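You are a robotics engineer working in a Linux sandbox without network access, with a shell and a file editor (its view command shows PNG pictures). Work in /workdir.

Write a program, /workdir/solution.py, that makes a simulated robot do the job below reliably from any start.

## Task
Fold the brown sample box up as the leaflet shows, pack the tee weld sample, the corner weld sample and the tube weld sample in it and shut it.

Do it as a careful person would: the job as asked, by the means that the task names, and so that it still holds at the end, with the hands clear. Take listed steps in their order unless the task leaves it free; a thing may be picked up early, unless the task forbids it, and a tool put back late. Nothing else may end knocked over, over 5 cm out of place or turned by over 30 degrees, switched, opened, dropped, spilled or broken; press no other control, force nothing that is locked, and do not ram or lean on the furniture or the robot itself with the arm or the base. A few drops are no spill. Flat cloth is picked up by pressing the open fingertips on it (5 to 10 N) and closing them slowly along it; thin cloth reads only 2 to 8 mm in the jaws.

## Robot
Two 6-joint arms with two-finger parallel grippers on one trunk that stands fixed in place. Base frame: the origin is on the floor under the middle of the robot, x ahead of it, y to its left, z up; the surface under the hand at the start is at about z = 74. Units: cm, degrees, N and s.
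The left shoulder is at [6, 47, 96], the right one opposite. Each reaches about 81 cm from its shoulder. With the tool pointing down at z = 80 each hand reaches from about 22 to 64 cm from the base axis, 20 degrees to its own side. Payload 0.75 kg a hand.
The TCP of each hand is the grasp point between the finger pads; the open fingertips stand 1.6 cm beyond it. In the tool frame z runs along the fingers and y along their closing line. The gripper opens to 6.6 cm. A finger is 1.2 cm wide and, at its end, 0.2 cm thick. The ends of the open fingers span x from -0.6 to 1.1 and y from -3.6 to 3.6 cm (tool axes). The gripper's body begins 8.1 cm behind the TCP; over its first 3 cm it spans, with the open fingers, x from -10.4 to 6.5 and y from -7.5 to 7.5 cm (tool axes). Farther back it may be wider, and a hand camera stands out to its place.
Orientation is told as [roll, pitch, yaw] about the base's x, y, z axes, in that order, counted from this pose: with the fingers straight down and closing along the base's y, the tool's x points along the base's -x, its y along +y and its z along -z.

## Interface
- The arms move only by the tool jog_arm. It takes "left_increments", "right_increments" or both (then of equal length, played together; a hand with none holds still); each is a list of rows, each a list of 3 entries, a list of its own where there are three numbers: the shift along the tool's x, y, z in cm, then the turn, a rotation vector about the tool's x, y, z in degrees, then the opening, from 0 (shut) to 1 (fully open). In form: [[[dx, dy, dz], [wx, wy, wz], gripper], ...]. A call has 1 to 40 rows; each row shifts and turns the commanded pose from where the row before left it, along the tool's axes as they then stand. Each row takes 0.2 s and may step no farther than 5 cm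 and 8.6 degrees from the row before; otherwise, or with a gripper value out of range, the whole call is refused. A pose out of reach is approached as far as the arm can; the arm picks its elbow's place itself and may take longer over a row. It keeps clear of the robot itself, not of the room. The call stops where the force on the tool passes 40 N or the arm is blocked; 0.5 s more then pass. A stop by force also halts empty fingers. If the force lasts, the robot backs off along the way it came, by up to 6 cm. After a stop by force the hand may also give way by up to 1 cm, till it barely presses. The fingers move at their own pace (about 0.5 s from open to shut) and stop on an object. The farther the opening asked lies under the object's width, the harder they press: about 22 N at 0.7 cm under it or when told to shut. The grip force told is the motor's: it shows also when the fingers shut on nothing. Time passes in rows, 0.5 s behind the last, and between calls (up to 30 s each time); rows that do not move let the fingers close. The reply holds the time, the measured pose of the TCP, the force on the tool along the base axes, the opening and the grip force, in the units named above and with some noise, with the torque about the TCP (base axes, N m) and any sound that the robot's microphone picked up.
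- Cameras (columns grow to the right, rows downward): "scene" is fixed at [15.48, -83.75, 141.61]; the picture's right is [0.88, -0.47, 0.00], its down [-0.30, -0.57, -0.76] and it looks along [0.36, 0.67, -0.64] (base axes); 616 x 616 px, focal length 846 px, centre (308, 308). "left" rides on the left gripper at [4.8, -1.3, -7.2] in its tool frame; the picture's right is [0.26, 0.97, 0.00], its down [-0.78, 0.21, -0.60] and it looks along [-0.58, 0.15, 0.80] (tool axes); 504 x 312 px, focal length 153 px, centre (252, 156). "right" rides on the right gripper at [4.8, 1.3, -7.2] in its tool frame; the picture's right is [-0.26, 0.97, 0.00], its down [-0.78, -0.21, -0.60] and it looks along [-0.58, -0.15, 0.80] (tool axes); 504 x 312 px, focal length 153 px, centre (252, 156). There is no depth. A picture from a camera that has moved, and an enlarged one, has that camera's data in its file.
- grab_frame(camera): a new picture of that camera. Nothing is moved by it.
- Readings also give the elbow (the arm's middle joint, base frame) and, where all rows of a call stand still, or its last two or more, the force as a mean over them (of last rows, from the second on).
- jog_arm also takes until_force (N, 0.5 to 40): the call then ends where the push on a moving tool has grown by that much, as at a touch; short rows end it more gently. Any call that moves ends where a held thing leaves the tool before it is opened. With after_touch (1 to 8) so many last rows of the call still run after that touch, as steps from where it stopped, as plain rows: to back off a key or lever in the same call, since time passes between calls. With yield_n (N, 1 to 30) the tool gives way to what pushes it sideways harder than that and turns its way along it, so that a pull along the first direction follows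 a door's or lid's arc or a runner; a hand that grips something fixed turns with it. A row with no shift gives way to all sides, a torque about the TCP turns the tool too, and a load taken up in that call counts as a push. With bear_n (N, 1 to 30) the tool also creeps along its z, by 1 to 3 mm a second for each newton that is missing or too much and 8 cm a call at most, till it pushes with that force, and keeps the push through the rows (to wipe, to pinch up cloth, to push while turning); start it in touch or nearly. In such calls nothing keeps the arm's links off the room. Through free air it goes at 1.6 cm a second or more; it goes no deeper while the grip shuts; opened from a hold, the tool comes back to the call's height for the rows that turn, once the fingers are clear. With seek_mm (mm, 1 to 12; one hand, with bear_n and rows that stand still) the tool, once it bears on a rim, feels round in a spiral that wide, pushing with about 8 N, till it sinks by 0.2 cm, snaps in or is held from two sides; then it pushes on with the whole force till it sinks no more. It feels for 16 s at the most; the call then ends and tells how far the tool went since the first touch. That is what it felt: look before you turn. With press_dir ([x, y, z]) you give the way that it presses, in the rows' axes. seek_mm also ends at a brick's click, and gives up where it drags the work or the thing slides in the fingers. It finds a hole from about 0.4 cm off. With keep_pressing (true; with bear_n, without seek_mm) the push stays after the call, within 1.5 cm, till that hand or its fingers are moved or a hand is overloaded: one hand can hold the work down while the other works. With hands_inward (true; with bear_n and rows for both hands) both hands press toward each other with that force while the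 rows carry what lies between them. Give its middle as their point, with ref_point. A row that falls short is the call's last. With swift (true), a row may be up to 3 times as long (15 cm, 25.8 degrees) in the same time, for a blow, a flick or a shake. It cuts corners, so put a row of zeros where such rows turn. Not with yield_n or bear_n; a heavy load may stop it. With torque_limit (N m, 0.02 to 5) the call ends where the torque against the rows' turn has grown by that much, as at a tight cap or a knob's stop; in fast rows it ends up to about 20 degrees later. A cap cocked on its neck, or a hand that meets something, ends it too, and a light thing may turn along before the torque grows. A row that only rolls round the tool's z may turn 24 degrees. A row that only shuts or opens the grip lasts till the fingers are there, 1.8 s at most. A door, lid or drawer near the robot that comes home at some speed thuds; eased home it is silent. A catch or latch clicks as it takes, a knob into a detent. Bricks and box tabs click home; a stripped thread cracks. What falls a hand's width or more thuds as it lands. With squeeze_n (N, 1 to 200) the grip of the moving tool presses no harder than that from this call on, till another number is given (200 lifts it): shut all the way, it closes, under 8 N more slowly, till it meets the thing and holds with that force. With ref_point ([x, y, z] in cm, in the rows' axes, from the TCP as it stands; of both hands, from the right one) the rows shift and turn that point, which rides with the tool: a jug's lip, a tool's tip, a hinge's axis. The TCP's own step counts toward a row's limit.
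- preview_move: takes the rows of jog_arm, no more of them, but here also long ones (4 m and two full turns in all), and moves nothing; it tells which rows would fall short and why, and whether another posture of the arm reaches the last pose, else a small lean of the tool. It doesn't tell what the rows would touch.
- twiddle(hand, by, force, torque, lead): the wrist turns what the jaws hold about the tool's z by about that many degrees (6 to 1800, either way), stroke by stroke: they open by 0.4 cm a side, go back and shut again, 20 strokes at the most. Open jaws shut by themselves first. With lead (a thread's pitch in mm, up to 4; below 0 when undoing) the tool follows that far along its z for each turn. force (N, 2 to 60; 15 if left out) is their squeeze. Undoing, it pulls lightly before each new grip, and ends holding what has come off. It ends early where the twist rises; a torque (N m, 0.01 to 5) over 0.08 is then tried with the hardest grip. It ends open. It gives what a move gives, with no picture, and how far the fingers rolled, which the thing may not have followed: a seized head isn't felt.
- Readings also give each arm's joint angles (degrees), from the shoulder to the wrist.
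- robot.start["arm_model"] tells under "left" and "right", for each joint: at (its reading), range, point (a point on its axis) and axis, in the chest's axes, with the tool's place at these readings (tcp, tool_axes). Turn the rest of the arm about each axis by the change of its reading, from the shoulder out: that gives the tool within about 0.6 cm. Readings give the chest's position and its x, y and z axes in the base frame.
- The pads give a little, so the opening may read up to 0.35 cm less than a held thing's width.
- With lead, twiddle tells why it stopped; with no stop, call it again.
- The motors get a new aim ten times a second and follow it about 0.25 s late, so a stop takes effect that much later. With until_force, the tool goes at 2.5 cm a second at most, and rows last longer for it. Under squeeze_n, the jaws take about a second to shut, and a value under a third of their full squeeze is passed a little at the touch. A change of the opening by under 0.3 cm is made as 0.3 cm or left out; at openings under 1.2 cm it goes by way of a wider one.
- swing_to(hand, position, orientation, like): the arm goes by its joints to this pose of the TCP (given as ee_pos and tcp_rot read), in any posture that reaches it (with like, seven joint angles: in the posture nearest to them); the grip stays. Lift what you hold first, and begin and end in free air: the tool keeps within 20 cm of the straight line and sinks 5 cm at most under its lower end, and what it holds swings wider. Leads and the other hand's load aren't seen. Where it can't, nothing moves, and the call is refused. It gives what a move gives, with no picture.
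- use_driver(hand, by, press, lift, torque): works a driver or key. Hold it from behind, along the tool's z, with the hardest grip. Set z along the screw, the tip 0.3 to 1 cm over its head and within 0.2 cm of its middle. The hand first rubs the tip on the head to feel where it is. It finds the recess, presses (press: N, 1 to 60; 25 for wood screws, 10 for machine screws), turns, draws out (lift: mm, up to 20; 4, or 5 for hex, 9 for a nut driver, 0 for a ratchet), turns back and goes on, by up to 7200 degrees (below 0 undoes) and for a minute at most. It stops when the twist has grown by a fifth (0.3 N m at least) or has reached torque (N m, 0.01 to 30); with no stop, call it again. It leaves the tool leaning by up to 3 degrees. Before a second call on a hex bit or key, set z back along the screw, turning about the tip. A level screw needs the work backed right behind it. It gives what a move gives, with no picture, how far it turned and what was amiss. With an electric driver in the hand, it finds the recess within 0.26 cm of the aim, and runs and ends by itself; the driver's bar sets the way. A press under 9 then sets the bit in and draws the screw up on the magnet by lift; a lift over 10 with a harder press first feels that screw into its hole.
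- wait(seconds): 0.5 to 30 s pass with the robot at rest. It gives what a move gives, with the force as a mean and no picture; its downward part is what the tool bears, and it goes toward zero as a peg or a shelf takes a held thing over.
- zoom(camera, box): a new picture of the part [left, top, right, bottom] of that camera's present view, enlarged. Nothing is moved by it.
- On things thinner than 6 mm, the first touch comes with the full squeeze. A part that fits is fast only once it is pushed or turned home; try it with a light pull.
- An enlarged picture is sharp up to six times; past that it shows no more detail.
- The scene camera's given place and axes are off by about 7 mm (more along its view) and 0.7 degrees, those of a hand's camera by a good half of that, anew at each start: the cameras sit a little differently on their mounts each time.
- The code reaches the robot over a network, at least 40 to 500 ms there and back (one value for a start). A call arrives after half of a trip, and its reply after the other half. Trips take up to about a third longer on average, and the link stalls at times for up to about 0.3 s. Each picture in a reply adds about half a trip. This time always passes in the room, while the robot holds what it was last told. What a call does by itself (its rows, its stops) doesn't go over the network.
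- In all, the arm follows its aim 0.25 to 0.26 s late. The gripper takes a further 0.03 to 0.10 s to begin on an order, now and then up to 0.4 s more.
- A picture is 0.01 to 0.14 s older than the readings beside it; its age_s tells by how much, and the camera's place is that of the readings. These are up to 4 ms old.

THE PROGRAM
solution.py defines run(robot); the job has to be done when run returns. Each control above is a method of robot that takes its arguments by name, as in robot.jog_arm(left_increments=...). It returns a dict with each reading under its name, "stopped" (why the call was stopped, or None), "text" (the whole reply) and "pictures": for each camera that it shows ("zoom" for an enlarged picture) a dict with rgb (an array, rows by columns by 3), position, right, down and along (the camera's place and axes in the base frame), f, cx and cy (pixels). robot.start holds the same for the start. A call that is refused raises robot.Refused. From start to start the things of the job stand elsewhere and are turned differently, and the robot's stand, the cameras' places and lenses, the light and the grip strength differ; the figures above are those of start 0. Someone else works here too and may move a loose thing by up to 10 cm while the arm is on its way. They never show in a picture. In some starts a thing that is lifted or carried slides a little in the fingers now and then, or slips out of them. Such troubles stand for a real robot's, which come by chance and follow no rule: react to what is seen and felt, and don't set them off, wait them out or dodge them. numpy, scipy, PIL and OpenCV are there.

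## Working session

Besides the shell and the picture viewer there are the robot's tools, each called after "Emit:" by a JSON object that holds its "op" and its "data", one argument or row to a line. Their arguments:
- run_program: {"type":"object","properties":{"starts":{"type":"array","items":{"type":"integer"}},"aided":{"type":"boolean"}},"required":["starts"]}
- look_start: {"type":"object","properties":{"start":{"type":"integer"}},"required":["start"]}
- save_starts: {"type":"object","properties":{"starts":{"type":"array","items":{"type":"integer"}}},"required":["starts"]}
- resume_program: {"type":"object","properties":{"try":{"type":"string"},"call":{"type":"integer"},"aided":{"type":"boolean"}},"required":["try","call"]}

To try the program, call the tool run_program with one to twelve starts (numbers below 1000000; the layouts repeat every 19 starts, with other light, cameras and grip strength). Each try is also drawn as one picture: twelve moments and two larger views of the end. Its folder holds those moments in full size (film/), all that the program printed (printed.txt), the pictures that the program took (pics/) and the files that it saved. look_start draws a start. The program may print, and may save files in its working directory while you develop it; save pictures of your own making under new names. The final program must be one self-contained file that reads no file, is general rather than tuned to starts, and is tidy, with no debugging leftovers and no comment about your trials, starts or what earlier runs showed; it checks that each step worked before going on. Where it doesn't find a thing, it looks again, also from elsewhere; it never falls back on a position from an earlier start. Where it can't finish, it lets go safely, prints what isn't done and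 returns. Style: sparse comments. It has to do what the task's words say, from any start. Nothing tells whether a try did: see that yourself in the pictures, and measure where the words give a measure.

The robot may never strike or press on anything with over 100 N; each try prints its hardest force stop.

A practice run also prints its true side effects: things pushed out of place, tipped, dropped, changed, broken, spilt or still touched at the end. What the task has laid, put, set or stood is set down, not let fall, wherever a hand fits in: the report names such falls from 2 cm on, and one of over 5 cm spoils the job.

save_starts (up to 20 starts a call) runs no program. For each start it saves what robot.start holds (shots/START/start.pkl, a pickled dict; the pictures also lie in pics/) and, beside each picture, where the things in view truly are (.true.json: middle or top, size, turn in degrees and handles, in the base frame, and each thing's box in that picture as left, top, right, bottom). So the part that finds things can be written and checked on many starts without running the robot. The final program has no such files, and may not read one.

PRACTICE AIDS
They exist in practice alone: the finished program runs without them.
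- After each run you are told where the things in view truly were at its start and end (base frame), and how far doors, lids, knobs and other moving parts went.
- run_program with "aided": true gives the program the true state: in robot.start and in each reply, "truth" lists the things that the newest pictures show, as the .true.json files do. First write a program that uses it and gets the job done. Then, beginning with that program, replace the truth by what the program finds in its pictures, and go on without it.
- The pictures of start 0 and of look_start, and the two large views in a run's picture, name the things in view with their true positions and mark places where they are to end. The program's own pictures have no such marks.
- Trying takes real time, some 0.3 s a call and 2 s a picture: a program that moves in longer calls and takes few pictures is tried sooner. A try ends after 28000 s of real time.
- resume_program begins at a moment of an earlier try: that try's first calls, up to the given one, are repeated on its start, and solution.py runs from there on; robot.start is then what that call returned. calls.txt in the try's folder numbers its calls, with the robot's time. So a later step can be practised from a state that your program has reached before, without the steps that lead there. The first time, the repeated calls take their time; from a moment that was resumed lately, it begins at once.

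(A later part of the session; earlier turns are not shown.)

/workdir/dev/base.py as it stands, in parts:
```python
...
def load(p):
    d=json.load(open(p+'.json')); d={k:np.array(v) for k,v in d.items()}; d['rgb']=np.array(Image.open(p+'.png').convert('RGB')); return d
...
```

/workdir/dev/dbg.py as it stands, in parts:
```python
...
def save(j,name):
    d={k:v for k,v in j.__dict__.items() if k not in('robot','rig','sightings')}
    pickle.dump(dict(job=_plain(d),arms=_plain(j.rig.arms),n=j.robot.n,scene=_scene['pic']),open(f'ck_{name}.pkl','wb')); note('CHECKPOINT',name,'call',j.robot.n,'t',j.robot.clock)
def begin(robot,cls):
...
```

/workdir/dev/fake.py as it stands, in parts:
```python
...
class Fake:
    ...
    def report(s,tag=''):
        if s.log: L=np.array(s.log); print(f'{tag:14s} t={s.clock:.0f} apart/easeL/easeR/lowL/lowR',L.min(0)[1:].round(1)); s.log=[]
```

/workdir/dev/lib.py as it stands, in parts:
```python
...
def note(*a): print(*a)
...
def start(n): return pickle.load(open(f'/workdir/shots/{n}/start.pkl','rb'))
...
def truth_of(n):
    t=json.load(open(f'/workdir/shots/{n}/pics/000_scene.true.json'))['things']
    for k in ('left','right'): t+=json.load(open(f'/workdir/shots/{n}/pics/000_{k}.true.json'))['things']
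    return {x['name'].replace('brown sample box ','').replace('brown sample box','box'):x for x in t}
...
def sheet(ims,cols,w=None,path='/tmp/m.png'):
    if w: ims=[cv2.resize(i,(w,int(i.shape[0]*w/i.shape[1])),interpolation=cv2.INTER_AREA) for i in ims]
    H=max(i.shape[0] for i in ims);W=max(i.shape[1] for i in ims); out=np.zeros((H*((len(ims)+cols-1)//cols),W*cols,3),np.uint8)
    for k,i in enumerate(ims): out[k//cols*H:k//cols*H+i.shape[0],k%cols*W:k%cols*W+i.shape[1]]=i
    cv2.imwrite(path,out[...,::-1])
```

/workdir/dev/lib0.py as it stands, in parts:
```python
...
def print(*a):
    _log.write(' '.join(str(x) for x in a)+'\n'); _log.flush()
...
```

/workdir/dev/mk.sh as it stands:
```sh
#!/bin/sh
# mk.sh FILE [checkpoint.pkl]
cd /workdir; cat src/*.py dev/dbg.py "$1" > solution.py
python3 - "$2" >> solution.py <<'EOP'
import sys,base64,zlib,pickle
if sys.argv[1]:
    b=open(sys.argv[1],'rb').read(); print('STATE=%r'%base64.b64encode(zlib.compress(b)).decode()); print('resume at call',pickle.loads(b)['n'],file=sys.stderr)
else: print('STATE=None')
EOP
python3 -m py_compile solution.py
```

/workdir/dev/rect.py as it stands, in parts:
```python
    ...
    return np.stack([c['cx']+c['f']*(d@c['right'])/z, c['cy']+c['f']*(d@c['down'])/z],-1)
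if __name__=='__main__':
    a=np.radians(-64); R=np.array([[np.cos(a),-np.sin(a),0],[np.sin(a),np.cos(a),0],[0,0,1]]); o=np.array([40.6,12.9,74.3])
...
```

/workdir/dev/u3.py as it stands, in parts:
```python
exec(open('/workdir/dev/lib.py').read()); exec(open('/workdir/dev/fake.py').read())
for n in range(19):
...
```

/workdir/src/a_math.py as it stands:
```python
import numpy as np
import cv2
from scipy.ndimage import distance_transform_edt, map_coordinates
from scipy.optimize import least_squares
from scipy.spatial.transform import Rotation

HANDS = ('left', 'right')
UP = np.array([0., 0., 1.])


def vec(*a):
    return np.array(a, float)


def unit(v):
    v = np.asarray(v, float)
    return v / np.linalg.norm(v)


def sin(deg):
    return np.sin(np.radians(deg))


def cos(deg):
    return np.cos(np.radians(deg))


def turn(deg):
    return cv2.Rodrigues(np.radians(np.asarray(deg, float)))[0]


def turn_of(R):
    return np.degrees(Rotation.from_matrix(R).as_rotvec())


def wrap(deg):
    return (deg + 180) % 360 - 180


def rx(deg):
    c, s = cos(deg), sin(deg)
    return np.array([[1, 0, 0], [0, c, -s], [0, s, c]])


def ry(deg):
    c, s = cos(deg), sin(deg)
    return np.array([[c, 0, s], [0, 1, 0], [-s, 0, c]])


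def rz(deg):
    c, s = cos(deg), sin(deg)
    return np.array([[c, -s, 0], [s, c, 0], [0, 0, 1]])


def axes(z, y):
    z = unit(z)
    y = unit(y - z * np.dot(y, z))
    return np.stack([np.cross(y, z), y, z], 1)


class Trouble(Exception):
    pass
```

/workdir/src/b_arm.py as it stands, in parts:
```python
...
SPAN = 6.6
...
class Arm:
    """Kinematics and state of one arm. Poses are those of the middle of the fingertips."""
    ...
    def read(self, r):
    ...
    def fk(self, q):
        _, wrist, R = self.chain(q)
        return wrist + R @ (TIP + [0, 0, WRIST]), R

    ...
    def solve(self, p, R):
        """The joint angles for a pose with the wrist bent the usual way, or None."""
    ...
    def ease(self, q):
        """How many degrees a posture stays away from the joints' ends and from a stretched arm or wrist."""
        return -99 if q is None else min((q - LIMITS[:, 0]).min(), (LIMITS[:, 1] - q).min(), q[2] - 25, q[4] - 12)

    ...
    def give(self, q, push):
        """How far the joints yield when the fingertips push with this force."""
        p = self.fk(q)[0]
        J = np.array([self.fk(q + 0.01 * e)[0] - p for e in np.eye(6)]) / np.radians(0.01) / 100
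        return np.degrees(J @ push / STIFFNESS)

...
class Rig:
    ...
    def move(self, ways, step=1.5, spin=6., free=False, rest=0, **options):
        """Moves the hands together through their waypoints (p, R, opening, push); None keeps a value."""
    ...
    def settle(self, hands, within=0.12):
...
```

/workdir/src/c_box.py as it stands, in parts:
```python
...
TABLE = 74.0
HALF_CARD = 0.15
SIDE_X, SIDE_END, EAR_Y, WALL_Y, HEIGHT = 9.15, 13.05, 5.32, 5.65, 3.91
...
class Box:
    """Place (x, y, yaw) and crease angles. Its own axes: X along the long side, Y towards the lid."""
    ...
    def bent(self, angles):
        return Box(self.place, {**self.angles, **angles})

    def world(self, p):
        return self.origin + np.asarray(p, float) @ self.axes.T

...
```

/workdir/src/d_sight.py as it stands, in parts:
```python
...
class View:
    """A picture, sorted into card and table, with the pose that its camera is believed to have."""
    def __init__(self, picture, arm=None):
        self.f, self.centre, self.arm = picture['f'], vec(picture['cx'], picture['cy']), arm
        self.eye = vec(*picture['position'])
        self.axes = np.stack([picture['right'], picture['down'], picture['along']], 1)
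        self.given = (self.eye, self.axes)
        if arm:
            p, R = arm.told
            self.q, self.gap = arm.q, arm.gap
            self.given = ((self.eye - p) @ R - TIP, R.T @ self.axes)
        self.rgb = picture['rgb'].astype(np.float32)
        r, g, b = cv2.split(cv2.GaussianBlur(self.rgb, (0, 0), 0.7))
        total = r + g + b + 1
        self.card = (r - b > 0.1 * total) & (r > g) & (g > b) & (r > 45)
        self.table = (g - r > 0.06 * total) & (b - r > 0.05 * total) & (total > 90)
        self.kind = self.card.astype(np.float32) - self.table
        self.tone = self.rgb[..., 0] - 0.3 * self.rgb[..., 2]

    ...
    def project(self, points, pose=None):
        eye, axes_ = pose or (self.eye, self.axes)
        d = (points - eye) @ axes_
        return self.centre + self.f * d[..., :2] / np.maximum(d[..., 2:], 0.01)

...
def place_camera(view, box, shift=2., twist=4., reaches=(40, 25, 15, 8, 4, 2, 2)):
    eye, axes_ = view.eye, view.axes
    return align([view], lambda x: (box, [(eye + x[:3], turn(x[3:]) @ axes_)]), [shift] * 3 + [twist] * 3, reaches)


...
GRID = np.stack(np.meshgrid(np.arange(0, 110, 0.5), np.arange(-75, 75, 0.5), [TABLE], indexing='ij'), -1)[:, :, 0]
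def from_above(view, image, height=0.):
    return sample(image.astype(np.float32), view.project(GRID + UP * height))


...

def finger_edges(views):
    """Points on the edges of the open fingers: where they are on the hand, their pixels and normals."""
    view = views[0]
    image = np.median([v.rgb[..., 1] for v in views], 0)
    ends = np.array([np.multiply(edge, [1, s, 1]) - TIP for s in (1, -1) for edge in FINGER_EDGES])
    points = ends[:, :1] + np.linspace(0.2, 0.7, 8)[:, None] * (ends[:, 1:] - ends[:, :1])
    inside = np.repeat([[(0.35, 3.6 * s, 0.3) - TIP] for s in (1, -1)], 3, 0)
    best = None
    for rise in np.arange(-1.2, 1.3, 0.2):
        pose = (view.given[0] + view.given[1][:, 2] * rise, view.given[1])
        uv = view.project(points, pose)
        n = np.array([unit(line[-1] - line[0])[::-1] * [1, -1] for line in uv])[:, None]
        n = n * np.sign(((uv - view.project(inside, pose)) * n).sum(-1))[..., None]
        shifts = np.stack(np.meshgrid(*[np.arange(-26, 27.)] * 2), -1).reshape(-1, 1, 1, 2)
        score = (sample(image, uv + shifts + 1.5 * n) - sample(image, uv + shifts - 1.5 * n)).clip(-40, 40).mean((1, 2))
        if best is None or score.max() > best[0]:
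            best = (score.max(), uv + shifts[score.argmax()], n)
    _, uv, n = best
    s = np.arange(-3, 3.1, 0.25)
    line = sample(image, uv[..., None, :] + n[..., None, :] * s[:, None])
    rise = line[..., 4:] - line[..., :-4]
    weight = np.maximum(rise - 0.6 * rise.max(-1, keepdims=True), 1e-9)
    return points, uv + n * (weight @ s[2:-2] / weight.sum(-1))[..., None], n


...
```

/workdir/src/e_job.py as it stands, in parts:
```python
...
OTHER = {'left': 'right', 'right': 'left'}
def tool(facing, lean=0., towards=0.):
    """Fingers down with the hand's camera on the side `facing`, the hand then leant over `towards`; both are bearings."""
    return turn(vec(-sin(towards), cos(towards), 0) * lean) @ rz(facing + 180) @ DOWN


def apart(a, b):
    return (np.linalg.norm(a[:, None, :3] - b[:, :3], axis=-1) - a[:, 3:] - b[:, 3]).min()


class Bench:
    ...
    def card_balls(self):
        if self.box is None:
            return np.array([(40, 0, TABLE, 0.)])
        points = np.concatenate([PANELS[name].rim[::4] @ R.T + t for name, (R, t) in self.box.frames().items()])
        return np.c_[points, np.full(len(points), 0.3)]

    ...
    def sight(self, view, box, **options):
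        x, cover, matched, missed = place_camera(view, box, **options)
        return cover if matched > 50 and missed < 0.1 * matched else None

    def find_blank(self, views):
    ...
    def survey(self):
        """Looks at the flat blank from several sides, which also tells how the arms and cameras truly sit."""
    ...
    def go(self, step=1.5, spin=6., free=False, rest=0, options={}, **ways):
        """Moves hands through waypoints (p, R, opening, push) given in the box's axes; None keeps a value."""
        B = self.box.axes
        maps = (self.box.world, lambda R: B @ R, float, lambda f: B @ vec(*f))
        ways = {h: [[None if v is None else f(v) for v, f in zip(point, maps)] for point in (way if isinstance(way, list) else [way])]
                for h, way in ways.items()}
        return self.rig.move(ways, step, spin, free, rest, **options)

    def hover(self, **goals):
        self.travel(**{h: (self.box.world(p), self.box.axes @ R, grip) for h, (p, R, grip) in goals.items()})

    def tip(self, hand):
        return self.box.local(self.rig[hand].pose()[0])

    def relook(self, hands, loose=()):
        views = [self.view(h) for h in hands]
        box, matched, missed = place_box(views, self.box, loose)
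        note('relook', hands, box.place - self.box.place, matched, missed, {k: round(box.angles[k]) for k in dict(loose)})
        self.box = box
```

View /tmp/m.png

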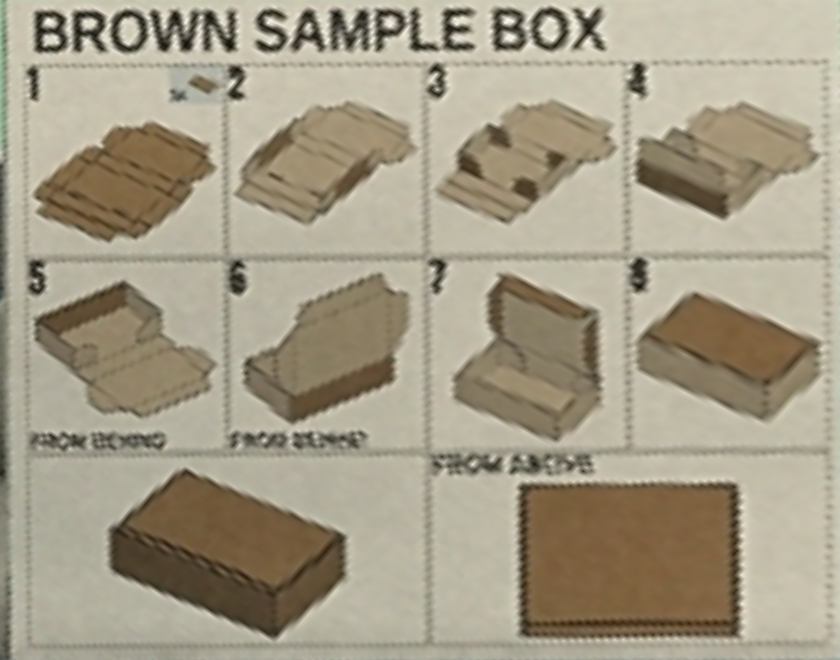

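```bash
cd /workdir && python3 - <<'EOF'
s=open('src/d_sight.py').read()
s=s.replace("""        self.kind = self.card""","""        self.brown = self.card & (r - b > 0.15 * total)
        self.paper = (r >= b - 0.02 * total) & (r - b < 0.12 * total) & (total > 270)
        self.kind = self.card""")
s=s.replace("""def finger_edges(""",'''def find_leaflet(views):
    """Balls that cover the leaflet's board, known by its two large drawings and its foot on the table; or None."""
    across = np.arange(-20.5, 21, 0.5)
    drawn = (np.abs(across + 9.7) < 5) | (np.abs(across - 10.4) < 5)
    rows = [('table', 0, -1.2, across), ('paper', 0, 0.9, across), ('brown', 4, 2.3, across[drawn]), ('paper', 4, 2.3, across[~drawn])]
    maps = [np.pad(np.max([from_above(v, getattr(v, kind), z) for v in views], 0), 44) for kind, z, _, _ in rows]
    best = (0.,)
    for yaw in range(-180, 1, 3):
        score = 1
        for seen, (_, _, back, line) in zip(maps, rows):
            cells = np.round(2 * np.c_[line, np.full(len(line), back)] @ rz(yaw)[:2, :2].T).astype(int) + 44
            kernel = np.zeros((89, 89), np.float32)
            kernel[tuple(cells.T)] = 1
            score = score * cv2.matchTemplate(seen, kernel / kernel.sum(), cv2.TM_CCORR)
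        best = max(best, (score.max(), *GRID[np.unravel_index(score.argmax(), score.shape)], yaw))
    note('leaflet', np.round(best, 2))
    if best[0] < 0.15:
        return None
    face = np.array([(a, 0.5 * b + 2, 0.866 * b - 1) for a in np.linspace(-19, 19, 11) for b in np.linspace(1, 28, 8)])
    return np.c_[vec(*best[1:4]) + face @ rz(best[4]).T, np.full(len(face), 3.3)]


def finger_edges(''')
open('src/d_sight.py','w').write(s)
EOF
cat > dev/u5.py <<'EOF'
exec(open('/workdir/dev/lib.py').read())
ims=[];L={}
for n in range(19):
    S=start(n); T=truth_of(n)['box']; b=Box([*T['centre'][:2],T['yaw']])
    V=[View(S['pictures']['scene'])]+[View(S['pictures'][h],Arm(h,S)) for h in HANDS]
    for v in V: place_camera(v,b)
    print(n,end=' '); B=find_leaflet(V); L[n]=B
    v=V[0]; im=v.rgb.astype(np.uint8).copy()
    if B is not None:
        for u in v.project(B[:,:3]): cv2.circle(im,(int(u[0]),int(u[1])),3,(255,0,0),-1)
    ims.append(im)
sheet(ims,5,340); pickle.dump(L,open('/workdir/dev/leaflets.pkl','wb'))
EOF
python3 dev/u5.py
```

```text
0 leaflet [  0.86  72.   -18.    74.   -96.  ]
1 leaflet [  0.85  56.5   34.5   74.   -33.  ]
2 leaflet [  0.82  63.5   24.5   74.   -42.  ]
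3 leaflet [  0.92  62.    20.    74.   -48.  ]
4 leaflet [  0.92  54.5   32.5   74.   -24.  ]
5 leaflet [  0.97  64.    26.5   74.   -45.  ]
6 leaflet [  0.92  65.5   20.5   74.   -45.  ]
7 leaflet [  0.99  71.5   13.5   74.   -96.  ]
8 leaflet [  0.95  62.5   16.5   74.   -33.  ]
9 leaflet [  0.79  62.   -18.5   74.   -81.  ]
10 leaflet [  0.95  56.    35.5   74.   -39.  ]
11 leaflet [  0.92  64.    28.    74.   -39.  ]
12 leaflet [  0.94  68.5   12.5   74.   -96.  ]
13 leaflet [  0.97  70.    -4.    74.   -93.  ]
14 leaflet [  0.97  69.5   -9.5   74.   -90.  ]
15 leaflet [  0.97  68.    -4.5   74.   -90.  ]
16 leaflet [  0.9  68.  -14.   74.  -99. ]
17 leaflet [  0.87  50.5   42.5   74.   -51.  ]
18 leaflet [  0.92  72.5   23.5   74.   -30.  ]
```

View /tmp/m.png

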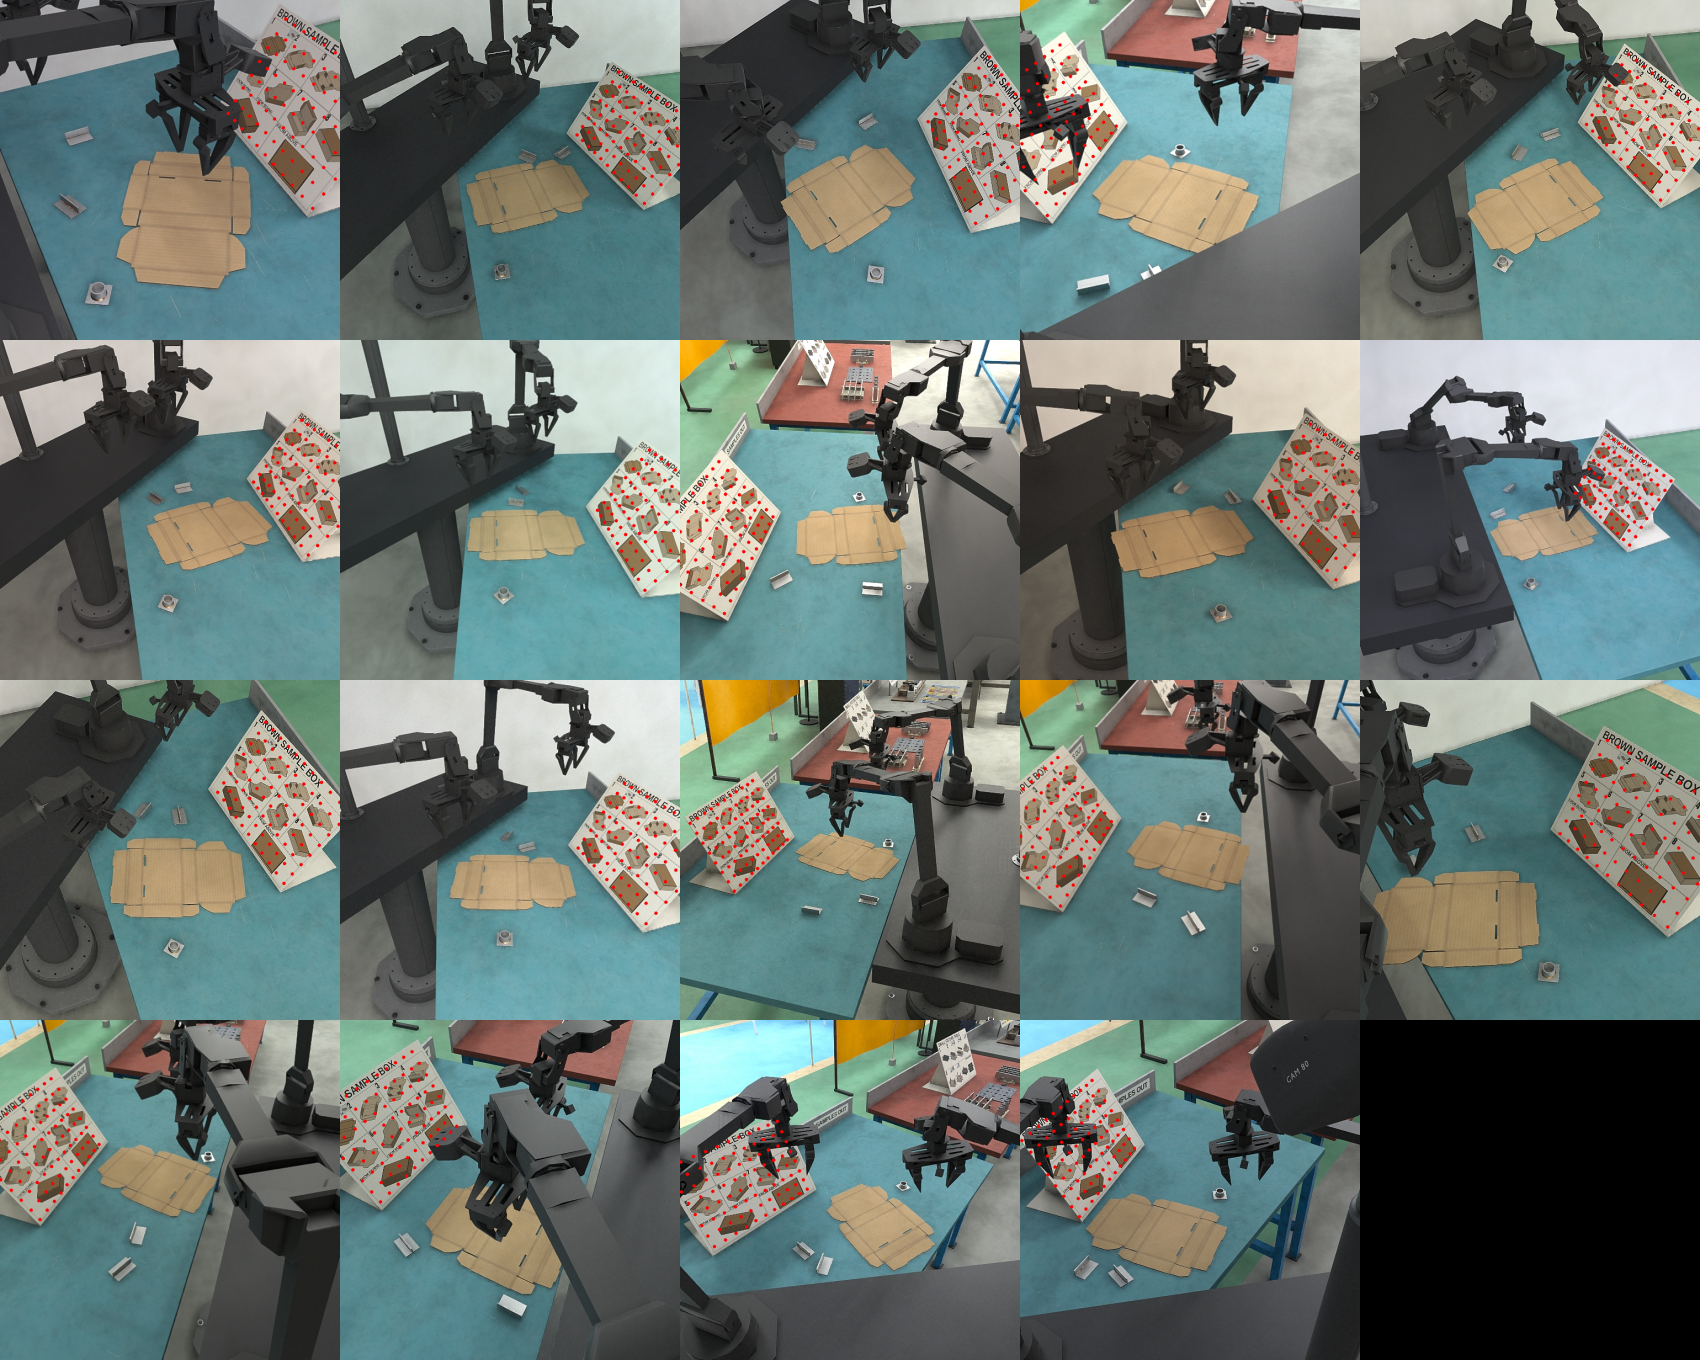

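```bash
cd /workdir && cat > src/f_fold.py <<'EOF'
# ---------------------------------------------------------------- folding

NO_PUSH = (0, 0, 0)


def bearing(deg):
    return vec(cos(deg), sin(deg), 0)


def lowest(R):
    """How far a corner of the shut fingertips hangs below their middle."""
    return 0.5 * abs(R[2, 0]) + 0.2 * abs(R[2, 1])


class Plane:
    """The upright plane across a crease: u runs outward from the crease, z up."""

    def __init__(self, origin, outward, flip):
        self.origin, self.outward, self.out, self.flip = vec(*origin, 0), outward, bearing(outward), flip

    def vector(self, u, z):
        return self.out * u + UP * z

    def finger(self, u, z, lean, gap, push=(0, 0), outer=True):
        """The waypoint that puts the outer (or inner) fingertip at (u, z), the jaws closing in this plane."""
        R = tool(self.outward + 90 * self.flip, lean, self.outward)
        p = self.origin + self.vector(u, z) + self.vector(-cos(lean), sin(lean)) * gap / 2 * (1 if outer else -1)
        return p, R, gap / SPAN, self.vector(*push)

    def on_arc(self, radius, angle, lean, gap, inward, onward, shift=0., above=0.):
        c, s = cos(angle), sin(angle)
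        return self.finger(shift + radius * c + above * s, 0.11 + radius * s - above * c, lean, gap,
                           (-inward * c - onward * s, -inward * s + onward * c))


class Folder(Bench):
    holding = None

    def postures(self, hand, way):
        """Balls of an arm along a way in the box's axes, and the margin that the arm has there."""
        arm, balls, margin = self.rig[hand], [], 9
        for p, R, grip, *_ in way:
            q = arm.solve(self.box.world(p), self.box.axes @ R)
            if arm.ease(q) < 0:
                return None, -9
            balls.append(arm.balls(q, grip))
            margin = min(margin, arm.ease(q) / 4, self.room(balls[-1]))
        return np.concatenate(balls), margin

    def holds(self, hand, spots, away):
        card = self.card_balls()
        card = card[card[:, 2] > TABLE + 1]
        for spot, lean, towards, facing in product(spots, (12, 26, 40), range(-90, 91, 30), range(0, 360, 45)):
            R = tool(away + towards + facing, lean, away + towards)
            pose = (vec(*spot, 2 * HALF_CARD + lowest(R)), R, 0)
            balls, margin = self.postures(hand, [pose])
            if margin > 0:
                yield pose, balls, min(margin, apart(balls, card) + 1.5 if len(card) else 9), 0.3 * cos(facing) - 0.005 * lean

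    def share(self, ways, spots, away):
        """Chooses the working hand, the best of its ways, and a pose for the other hand to hold the card down."""
        best = (0,)
        for hand in HANDS:
            tried = [(key, *self.postures(hand, way[::max(1, len(way) // 8)] + way[-1:])) for key, way in ways.items()]
            tried = [t for t in tried if t[2] > 0]
            holds = list(self.holds(OTHER[hand], spots, away)) if tried else []
            if tried and self.holding and self.holding[0] != hand and any(np.allclose(self.holding[1][0][:2], s) for s in spots):
                holds.append((self.holding[1], *self.postures(OTHER[hand], [self.holding[1]]), 1.))
            for (key, swept, margin), (pose, balls, room, bonus) in product(tried, holds):
                least = min(margin, room, apart(swept, balls), 3)
                if least > 0:
                    best = max(best, (least + bonus + 0.1 * min(margin, 6) + 1, hand, key, pose, least), key=lambda b: b[0])
        if len(best) == 1:
            raise Trouble('the hands cannot both get at the box')
        note('share', best[1], best[2], 'margin', best[4], 'hold', best[3][0], -best[3][1][:, 2], best[3][1][:, 0])
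        return best[1:4]

    def let_go(self):
        if self.holding:
            hand, (p, R, _) = self.holding
            self.go(**{hand: [(None, None, None, NO_PUSH), (self.tip(hand) + UP * 1.5,), (p + UP * 6,)]})
            self.holding = None

    def set_up(self, hand, start, hold, loose=()):
        """Brings the worker to its start and the other hand down on the card, after a fresh look."""
        other, (p, R, _) = OTHER[hand], hold
        if self.holding and self.holding[1] is hold:
            self.hover(**{hand: start})
            return self.relook([hand], loose)
        self.let_go()
        self.hover(**{hand: start, other: (p + UP * 5, R, 0)})
        self.relook(HANDS, loose)
        self.go(**{other: (p + UP,)}, free=True)
        self.go(**{other: [(p,), (None, None, None, (0, 0, -15))]}, step=0.5)
        self.holding = (other, hold)

    def catch_edge(self, hand, plane, reach, force):
        """Slides the outer finger along the table against a cut edge; tells how far the edge gave way."""
        self.go(**{hand: plane.finger(reach + 0.4, 1.3, 8, SPAN)}, free=True)
        self.rig.settle([hand])
        self.go(**{hand: [plane.finger(reach + 0.4, 0.11, 8, SPAN), plane.finger(reach, 0.11, 8, SPAN),
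                          plane.finger(reach, 0.11, 8, SPAN, (-force, -1))]}, step=0.3, rest=2)
        shift = (self.tip(hand) - plane.origin) @ plane.out + SPAN / 2 * cos(8) - reach
        note('edge', shift, self.tip(hand))
        return shift

    def crease_way(self, plane, reach, angle, shift=0.):
        way = [plane.on_arc(reach, a, 8, SPAN, 8, 2.5, shift) for a in (0, 5, 10, 20, 30, 40, 50)]
        way += [plane.on_arc(reach - cut, a, 8, SPAN, inward, 2.5, shift, 0.3 * cut)
                for a, cut, inward in ((60, 0, 4), (70, 0.3, 0), (80, 0.7, 0))]
        return way + [plane.on_arc(reach - 0.9, a, 8, SPAN, 0, 3, shift, 0.2) for a in np.linspace(90, angle, int(angle - 90) // 10 + 1)]

    def crease(self, name, origin, outward, reach, angle, spots, loose=()):
        planes = {flip: Plane(origin, outward, flip) for flip in (1, -1)}
        hand, flip, hold = self.share({k: self.crease_way(plane, reach, angle) for k, plane in planes.items()}, spots, outward + 180)
        plane = planes[flip]
        self.set_up(hand, plane.finger(reach + 0.4, 5, 8, SPAN)[:3], hold, loose)
        shift = self.catch_edge(hand, plane, reach, 8)
        self.go(**{hand: self.crease_way(plane, reach, angle, shift)}, step=0.35, rest=3)
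        snap(self, (*origin, 2), 7, 'peak'); where(self)
        self.go(**{hand: [plane.on_arc(reach - 0.5, 90, 8, SPAN, 0, 0, shift), plane.finger(shift + 2.5, reach + 0.3, 8, SPAN),
                          plane.finger(shift + 2.5, reach + 3, 8, SPAN)]})
        self.box = self.box.bent({name: 0.6 * (angle - 15)})
        self.relook(HANDS, {name: 15})
        snap(self, (*origin, 2), 7, 'rest')

    def side(self, s):
        self.crease(('side', s), (s * SIDE_X, 0), 90 - 90 * s, SIDE_END - SIDE_X, 125, [(-3 * s, 0)])

    def ear_way(self, s, t, facing):
        R = tool(facing, 10, 90 - 90 * s)

        def point(a, push=2., radius=3.):
            normal = vec(s * cos(a), t * sin(a), 0)
            hinge = vec(s * np.interp(a, (0, 45, 90, 150), (10.6, 9.6, 9.5, 9.9)), t * EAR_Y, 2.4)
            return hinge + radius * vec(-s * sin(a), t * cos(a), 0) + 0.6 * normal, R, 0, -push * normal

        out = point(-25, 0)
        return ([(out[0] + UP * 3.5, R, 0, NO_PUSH), out] + [point(a) for a in range(0, 151, 15)],
                [point(a, 0) for a in (120, 90)] + [(point(70, 0)[0] + UP * 3.5,)])

    def ear(self, s, t):
        hand, facing, hold = self.share({f: self.ear_way(s, t, f)[0] for f in (90, -90, 0, 180)}, [(-3 * s, 0)], 90 + 90 * s)
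        way, back = self.ear_way(s, t, facing)
        self.set_up(hand, way[0][:3], hold)
        self.go(**{hand: way[1]})
        self.go(**{hand: way[2:]}, step=0.6, rest=3)
        snap(self, (s * 9, t * 5, 2), 7, 'peak'); where(self)
        self.go(**{hand: back}, step=1)
        name = ('front ear' if t < 0 else 'back ear', s)
        self.box = self.box.bent({name: 80})
        self.relook(HANDS, {name: 15, ('side', s): 8})
        snap(self, (s * 9, t * 5, 2), 7, 'rest')


EOF
sed -i 's/^import numpy as np/from itertools import product\n\nimport numpy as np/' src/a_math.py
cat > dev/f1.py <<'EOF'
def run(robot):
    j=begin(robot,Folder); S=robot.start
    V=[View(S['pictures']['scene'])]+[View(S['pictures'][h],j.rig[h]) for h in HANDS]
    j.box=j.find_blank(V); note(j.box.place)
    for v in V: j.sight(v,j.box)
    j.leaflet=find_leaflet(V)
    j.survey(); note(j.box.place); snap(j); save(j,'survey')
    j.side(1); save(j,'side1'); j.side(-1); save(j,'sides')
    j.ear(-1,1); j.ear(-1,-1); j.ear(1,1); j.ear(1,-1); snap(j); save(j,'ears')
EOF
cat > dev/u6.py <<'EOF'
exec(open('/workdir/dev/lib.py').read()); exec(open('/workdir/dev/fake.py').read())
LF=pickle.load(open('/workdir/dev/leaflets.pkl','rb'))
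def snap(*a,**k): pass
def where(*a): pass
def mock(n,cls,place=None):
    F=Fake(start(n)); j=cls(F); T=truth_of(n)['box']; j.box=Box(place or [*T['centre'][:2],T['yaw']]); j.leaflet=LF[n]
    j.view=lambda h:None; j.relook=lambda *a,**k:None; j.rig.settle=lambda *a:None
    return F,j
if __name__=='__main__':
    F,j=mock(6,Folder)
    for k,*a in (('side',1),('side',-1),('ear',-1,1),('ear',-1,-1),('ear',1,1),('ear',1,-1)):
        t=time.time(); getattr(j,k)(*a); F.report(f'{k}{a} {time.time()-t:.1f}')
EOF
python3 dev/u6.py; dev/mk.sh dev/f1.py
```

```text
share right -1 margin 0.09635695634751329 hold [-3.    0.    0.52] [-0.44  0.    0.9 ] [-0.64 -0.71 -0.31]
edge -10.220406163055124 [-0.44 -1.35  1.  ]Traceback (most recent call last):
  File "/workdir/dev/u6.py", line 12, in <module>
    t=time.time(); getattr(j,k)(*a); F.report(f'{k}{a} {time.time()-t:.1f}')
                   ~~~~~~~~~~~~^^^^
  File "/workdir/src/f_fold.py", line 128, in side
    self.crease(('side', s), (s * SIDE_X, 0), 90 - 90 * s, SIDE_END - SIDE_X, 125, [(-3 * s, 0)])
    ~~~~~~~~~~~^^^^^^^^^^^^^^^^^^^^^^^^^^^^^^^^^^^^^^^^^^^^^^^^^^^^^^^^^^^^^^^^^^^^^^^^^^^^^^^^^^
  File "/workdir/src/f_fold.py", line 119, in crease
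    self.go(**{hand: self.crease_way(plane, reach, angle, shift)}, step=0.35, rest=3)
    ~~~~~~~^^^^^^^^^^^^^^^^^^^^^^^^^^^^^^^^^^^^^^^^^^^^^^^^^^^^^^^^^^^^^^^^^^^^^^^^^^
  File "/workdir/src/e_job.py", line 151, in go
    return self.rig.move(ways, step, spin, free, rest, **options)
           ~~~~~~~~~~~~~^^^^^^^^^^^^^^^^^^^^^^^^^^^^^^^^^^^^^^^^^
  File "/workdir/src/b_arm.py", line 161, in move
    return self.play({h: path + path[-1:] * rest for h, path in paths.items()}, free, **options)
           ~~~~~~~~~^^^^^^^^^^^^^^^^^^^^^^^^^^^^^^^^^^^^^^^^^^^^^^^^^^^^^^^^^^^^^^^^^^^^^^^^^^^^
  File "/workdir/src/b_arm.py", line 166, in play
    rows = {h + '_increments': self[h].rows(path[i:i + 40]) for h, path in paths.items()}
                               ~~~~~~~~~~~~^^^^^^^^^^^^^^^^
  File "/workdir/src/b_arm.py", line 105, in rows
    raise Trouble('the %s hand cannot reach %s' % (self.name, np.round(p)))
Trouble: the right hand cannot reach [38.  4. 75.]
```

```bash
cd /workdir && python3 - <<'EOF'
s=open('src/f_fold.py').read()
s=s.replace('''class Plane:''','''def resistance(length, angle, radius):
    """The force, at this radius, that bends a fresh crease of this length to the angle."""
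    return 0.0165 * length * min(angle, 9 + 0.4 * angle) / radius


class Plane:''')
a=s.index("    def crease_way("); b=s.index("    def side(")
s=s[:a]+'''    def press_home(self, hand, within=0.15):
        """Adds to the push till the fingertip has got to its goal."""
        arm = self.rig[hand]
        for _ in range(3):
            miss = arm.goal[0] - arm.pose()[0]
            note('   miss', self.box.axes.T @ miss)
            if np.linalg.norm(miss) < within:
                break
            way = unit(miss)
            q = arm.q + arm.offset
            soft = (arm.fk(q + arm.give(q, 0.1 * way))[0] - arm.fk(q)[0]) @ way * 10
            self.rig.move({hand: [(None, None, None, arm.push + way * min(np.linalg.norm(miss) * (1 / soft + 0.4), 2))]}, rest=1)

    def crease_way(self, plane, reach, length, angle, shift=0.):
        steps = [(a, 0, 8) for a in (0, 5, 10, 20, 30, 40, 50)] + [(60, 0, 4), (70, 0.3, 0), (80, 0.7, 0)]
        steps += [(a, 0.9, 0) for a in np.linspace(90, angle, int(angle - 90) // 10 + 1)]
        return [plane.on_arc(reach - cut, a, 8, SPAN, inward, resistance(length, a, reach - cut) + inward / 6, shift, -0.2 * cut)
                for a, cut, inward in steps]

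    def crease(self, name, origin, outward, reach, length, angle, spots, loose=()):
        planes = {flip: Plane(origin, outward, flip) for flip in (1, -1)}
        hand, flip, hold = self.share({k: self.crease_way(plane, reach, length, angle) for k, plane in planes.items()}, spots, outward + 180)
        plane = planes[flip]
        self.set_up(hand, plane.finger(reach + 0.4, 5, 8, SPAN)[:3], hold, loose)
        shift = self.catch_edge(hand, plane, reach, 8)
        self.go(**{hand: self.crease_way(plane, reach, length, angle, shift)}, step=0.35, rest=2)
        self.press_home(hand)
        snap(self, (*origin, 2), 7, 'peak'); where(self)
        self.go(**{hand: [plane.on_arc(reach - 0.5, 90, 8, SPAN, 0, 0, shift), plane.finger(shift + 2.5, reach + 0.3, 8, SPAN),
                          plane.finger(shift + 2.5, reach + 3, 8, SPAN)]})
        self.box = self.box.bent({name: 0.6 * (angle - 15)})
        self.relook(HANDS, {name: 15})
        snap(self, (*origin, 2), 7, 'rest')

'''+s[b:]
s=s.replace("SIDE_END - SIDE_X, 125, [(-3 * s, 0)])","SIDE_END - SIDE_X, 2 * EAR_Y, 125, [(-3 * s, 0), (-6 * s, 0)])")
s=s.replace("[(-3 * s, 0)], 90 + 90 * s)","[(-3 * s, 0), (-6 * s, 0)], 90 + 90 * s)")
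s=s.replace("def point(a, push=2., radius=3.)","def point(a, push=1., radius=3.)")
s=s.replace("""step=0.6, rest=3)
""","""step=0.6, rest=2)
        self.press_home(hand)
""")
open('src/f_fold.py','w').write(s)
s=open('dev/u6.py').read()
s=s.replace("    return F,j","    for a in j.rig.arms.values(): a.give=lambda q,f:np.zeros(6)\n    j.press_home=lambda *a,**k:None\n    return F,j")
open('dev/u6.py','w').write(s)
EOF
python3 dev/u6.py; dev/mk.sh dev/f1.py
```

```text
share right -1 margin 0.015808289017073207 hold [-6.   0.   0.4] [-0.21  0.    0.98] [-0.69 -0.71 -0.15]
edge -0.4148425853194131 [9.37 0.15 0.61]
side[1] 0.3    t=19 apart/easeL/easeR/lowL/lowR [-0.3 20.9 -0.5  6.9  7.7]
share left 1 margin 2.15018786146626 hold [3.   0.   0.62] [ 0.56 -0.32  0.77] [ 0.12 -0.88 -0.45]
edge -0.25923446216614154 [-9.52  0.11  0.51]
side[-1] 0.2   t=40 apart/easeL/easeR/lowL/lowR [ 2.3 21.   3.4  7.6  3.6]
share left 180 margin 3 hold [3.   0.   0.62] [ 0.56 -0.32  0.77] [ 0.12 -0.88 -0.45]
ear[-1, 1] 0.2 t=53 apart/easeL/easeR/lowL/lowR [ 3.5 18.3 13.2  8.4  3.6]
share left 0 margin 1.1887231940588547 hold [3.   0.   0.62] [ 0.56 -0.32  0.77] [ 0.12 -0.88 -0.45]
ear[-1, -1] 0.2 t=69 apart/easeL/easeR/lowL/lowR [ 3.8  6.5 13.2  9.3  3.6]Traceback (most recent call last):
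  File "/workdir/dev/u6.py", line 14, in <module>
    t=time.time(); getattr(j,k)(*a); F.report(f'{k}{a} {time.time()-t:.1f}')
                   ~~~~~~~~~~~~^^^^
  File "/workdir/src/f_fold.py", line 162, in ear
    hand, facing, hold = self.share({f: self.ear_way(s, t, f)[0] for f in (90, -90, 0, 180)}, [(-3 * s, 0), (-6 * s, 0)], 90 + 90 * s)
                         ~~~~~~~~~~^^^^^^^^^^^^^^^^^^^^^^^^^^^^^^^^^^^^^^^^^^^^^^^^^^^^^^^^^^^^^^^^^^^^^^^^^^^^^^^^^^^^^^^^^^^^^^^^^^^
  File "/workdir/src/f_fold.py", line 79, in share
    raise Trouble('the hands cannot both get at the box')
Trouble: the hands cannot both get at the box
```

```bash
cd /workdir && python3 - <<'EOF'
s=open('src/f_fold.py').read()
s=s.replace("""    def __init__(self, origin, outward, flip):
        self.origin, self.outward, self.out, self.flip = vec(*origin, 0), outward, bearing(outward), flip
""","""    def __init__(self, origin, outward, flip, tilt):
        self.origin, self.outward, self.out, self.flip, self.tilt = vec(*origin, 0), outward, bearing(outward), flip, tilt
        self.floor = 0.11 + 0.5 * abs(sin(tilt))
""")
s=s.replace("""        R = tool(self.outward + 90 * self.flip, lean, self.outward)
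""","""        R = tool(self.outward + 90 * self.flip, lean, self.outward) @ ry(self.tilt * self.flip)
""")
s=s.replace("shift + radius * c + above * s, 0.11 + radius * s - above * c","shift + radius * c + above * s, self.floor + radius * s - above * c")
s=s.replace("""[plane.finger(reach + 0.4, 0.11, 8, SPAN), plane.finger(reach, 0.11, 8, SPAN),
                          plane.finger(reach, 0.11, 8, SPAN, (-force, -1))]""","""[plane.finger(reach + 0.4, plane.floor, 8, SPAN), plane.finger(reach, plane.floor, 8, SPAN),
                          plane.finger(reach, plane.floor, 8, SPAN, (-force, -1))]""")
s=s.replace("""        planes = {flip: Plane(origin, outward, flip) for flip in (1, -1)}
        hand, flip, hold = self.share({k: self.crease_way(plane, reach, length, angle) for k, plane in planes.items()}, spots, outward + 180)
        plane = planes[flip]
""","""        planes = [Plane(origin, outward, flip, tilt) for flip in (1, -1) for tilt in (0, 10, -10, 20, -20)]
        hand, i, hold = self.share([(self.crease_way(p, reach, length, angle), abs(p.tilt) / 25) for p in planes], spots, outward + 180)
        plane = planes[i]
""")
s=s.replace("""            tried = [(key, *self.postures(hand, way[::max(1, len(way) // 8)] + way[-1:])) for key, way in ways.items()]
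            tried = [t for t in tried if t[2] > 0]
""","""            tried = [(i, *self.postures(hand, way[::max(1, len(way) // 6)] + way[-1:])) for i, (way, _) in enumerate(ways)]
            tried = sorted((t for t in tried if t[2] > 0), key=lambda t: ways[t[0]][1] - min(t[2], 3))[:12]
""")
s=s.replace("(least + bonus + 0.1 * min(margin, 6) + 1, hand","(least + bonus - ways[key][1] + 0.1 * min(margin, 6) + 9, hand")
s=s.replace("""    def ear_way(self, s, t, facing):
        R = tool(facing, 10, 90 - 90 * s)

""","""    def ear_way(self, s, t, R):
""")
s=s.replace("""        hand, facing, hold = self.share({f: self.ear_way(s, t, f)[0] for f in (90, -90, 0, 180)}, [(-3 * s, 0), (-6 * s, 0)], 90 + 90 * s)
        way, back = self.ear_way(s, t, facing)
""","""        grips = [tool(facing, lean, towards) for facing in range(0, 360, 45) for lean in (8, 18) for towards in range(0, 360, 45)]
        hand, i, hold = self.share([(self.ear_way(s, t, R)[0], 15 * (1 + R[2, 2])) for R in grips], [(-3 * s, 0), (-6 * s, 0)], 90 + 90 * s)
        way, back = self.ear_way(s, t, grips[i])
""")
open('src/f_fold.py','w').write(s)
EOF
python3 dev/u6.py; dev/mk.sh dev/f1.py
```

```text
share right 6 margin 3 hold [-6.    0.    0.43] [-0.32  0.56  0.77] [-0.87 -0.5   0.  ]
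edge -0.34554309964411667 [9.44 0.2  0.7 ]
side[1] 0.5    t=19 apart/easeL/easeR/lowL/lowR [ 3.  28.3 11.8  3.   7. ]
share left 0 margin 2.15018786146626 hold [3.   0.   0.62] [ 0.56 -0.32  0.77] [ 0.12 -0.88 -0.45]
edge -0.16889747752407702 [-9.61  0.06  0.64]
side[-1] 0.7   t=42 apart/easeL/easeR/lowL/lowR [ 2.3 21.3 13.5  3.6  3.8]
share left 16 margin 3 hold [3.   0.   0.62] [ 0.56 -0.32  0.77] [ 0.12 -0.88 -0.45]
ear[-1, 1] 0.9 t=58 apart/easeL/easeR/lowL/lowR [ 3.  26.2 13.5  9.   3.8]
share left 18 margin 3 hold [3.   0.   0.62] [ 0.56 -0.32  0.77] [ 0.12 -0.88 -0.45]
ear[-1, -1] 1.2 t=69 apart/easeL/easeR/lowL/lowR [ 3.  28.9 13.5  8.7  3.8]
share left 108 margin 1.4565136054511072 hold [-3.    0.    0.62] [-0.32 -0.56  0.77] [ 0.34 -0.82 -0.45]Traceback (most recent call last):
  File "/workdir/dev/u6.py", line 14, in <module>
    t=time.time(); getattr(j,k)(*a); F.report(f'{k}{a} {time.time()-t:.1f}')
                   ~~~~~~~~~~~~^^^^
  File "/workdir/src/f_fold.py", line 164, in ear
    self.set_up(hand, way[0][:3], hold)
    ~~~~~~~~~~~^^^^^^^^^^^^^^^^^^^^^^^^
  File "/workdir/src/f_fold.py", line 97, in set_up
    self.hover(**{hand: start, other: (p + UP * 5, R, 0)})
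    ~~~~~~~~~~^^^^^^^^^^^^^^^^^^^^^^^^^^^^^^^^^^^^^^^^^^^^
  File "/workdir/src/e_job.py", line 154, in hover
    self.travel(**{h: (self.box.world(p), self.box.axes @ R, grip) for h, (p, R, grip) in goals.items()})
    ~~~~~~~~~~~^^^^^^^^^^^^^^^^^^^^^^^^^^^^^^^^^^^^^^^^^^^^^^^^^^^^^^^^^^^^^^^^^^^^^^^^^^^^^^^^^^^^^^^^^^
  File "/workdir/src/e_job.py", line 73, in travel
    raise Trouble('there is no free way for the hands')
Trouble: there is no free way for the hands
```

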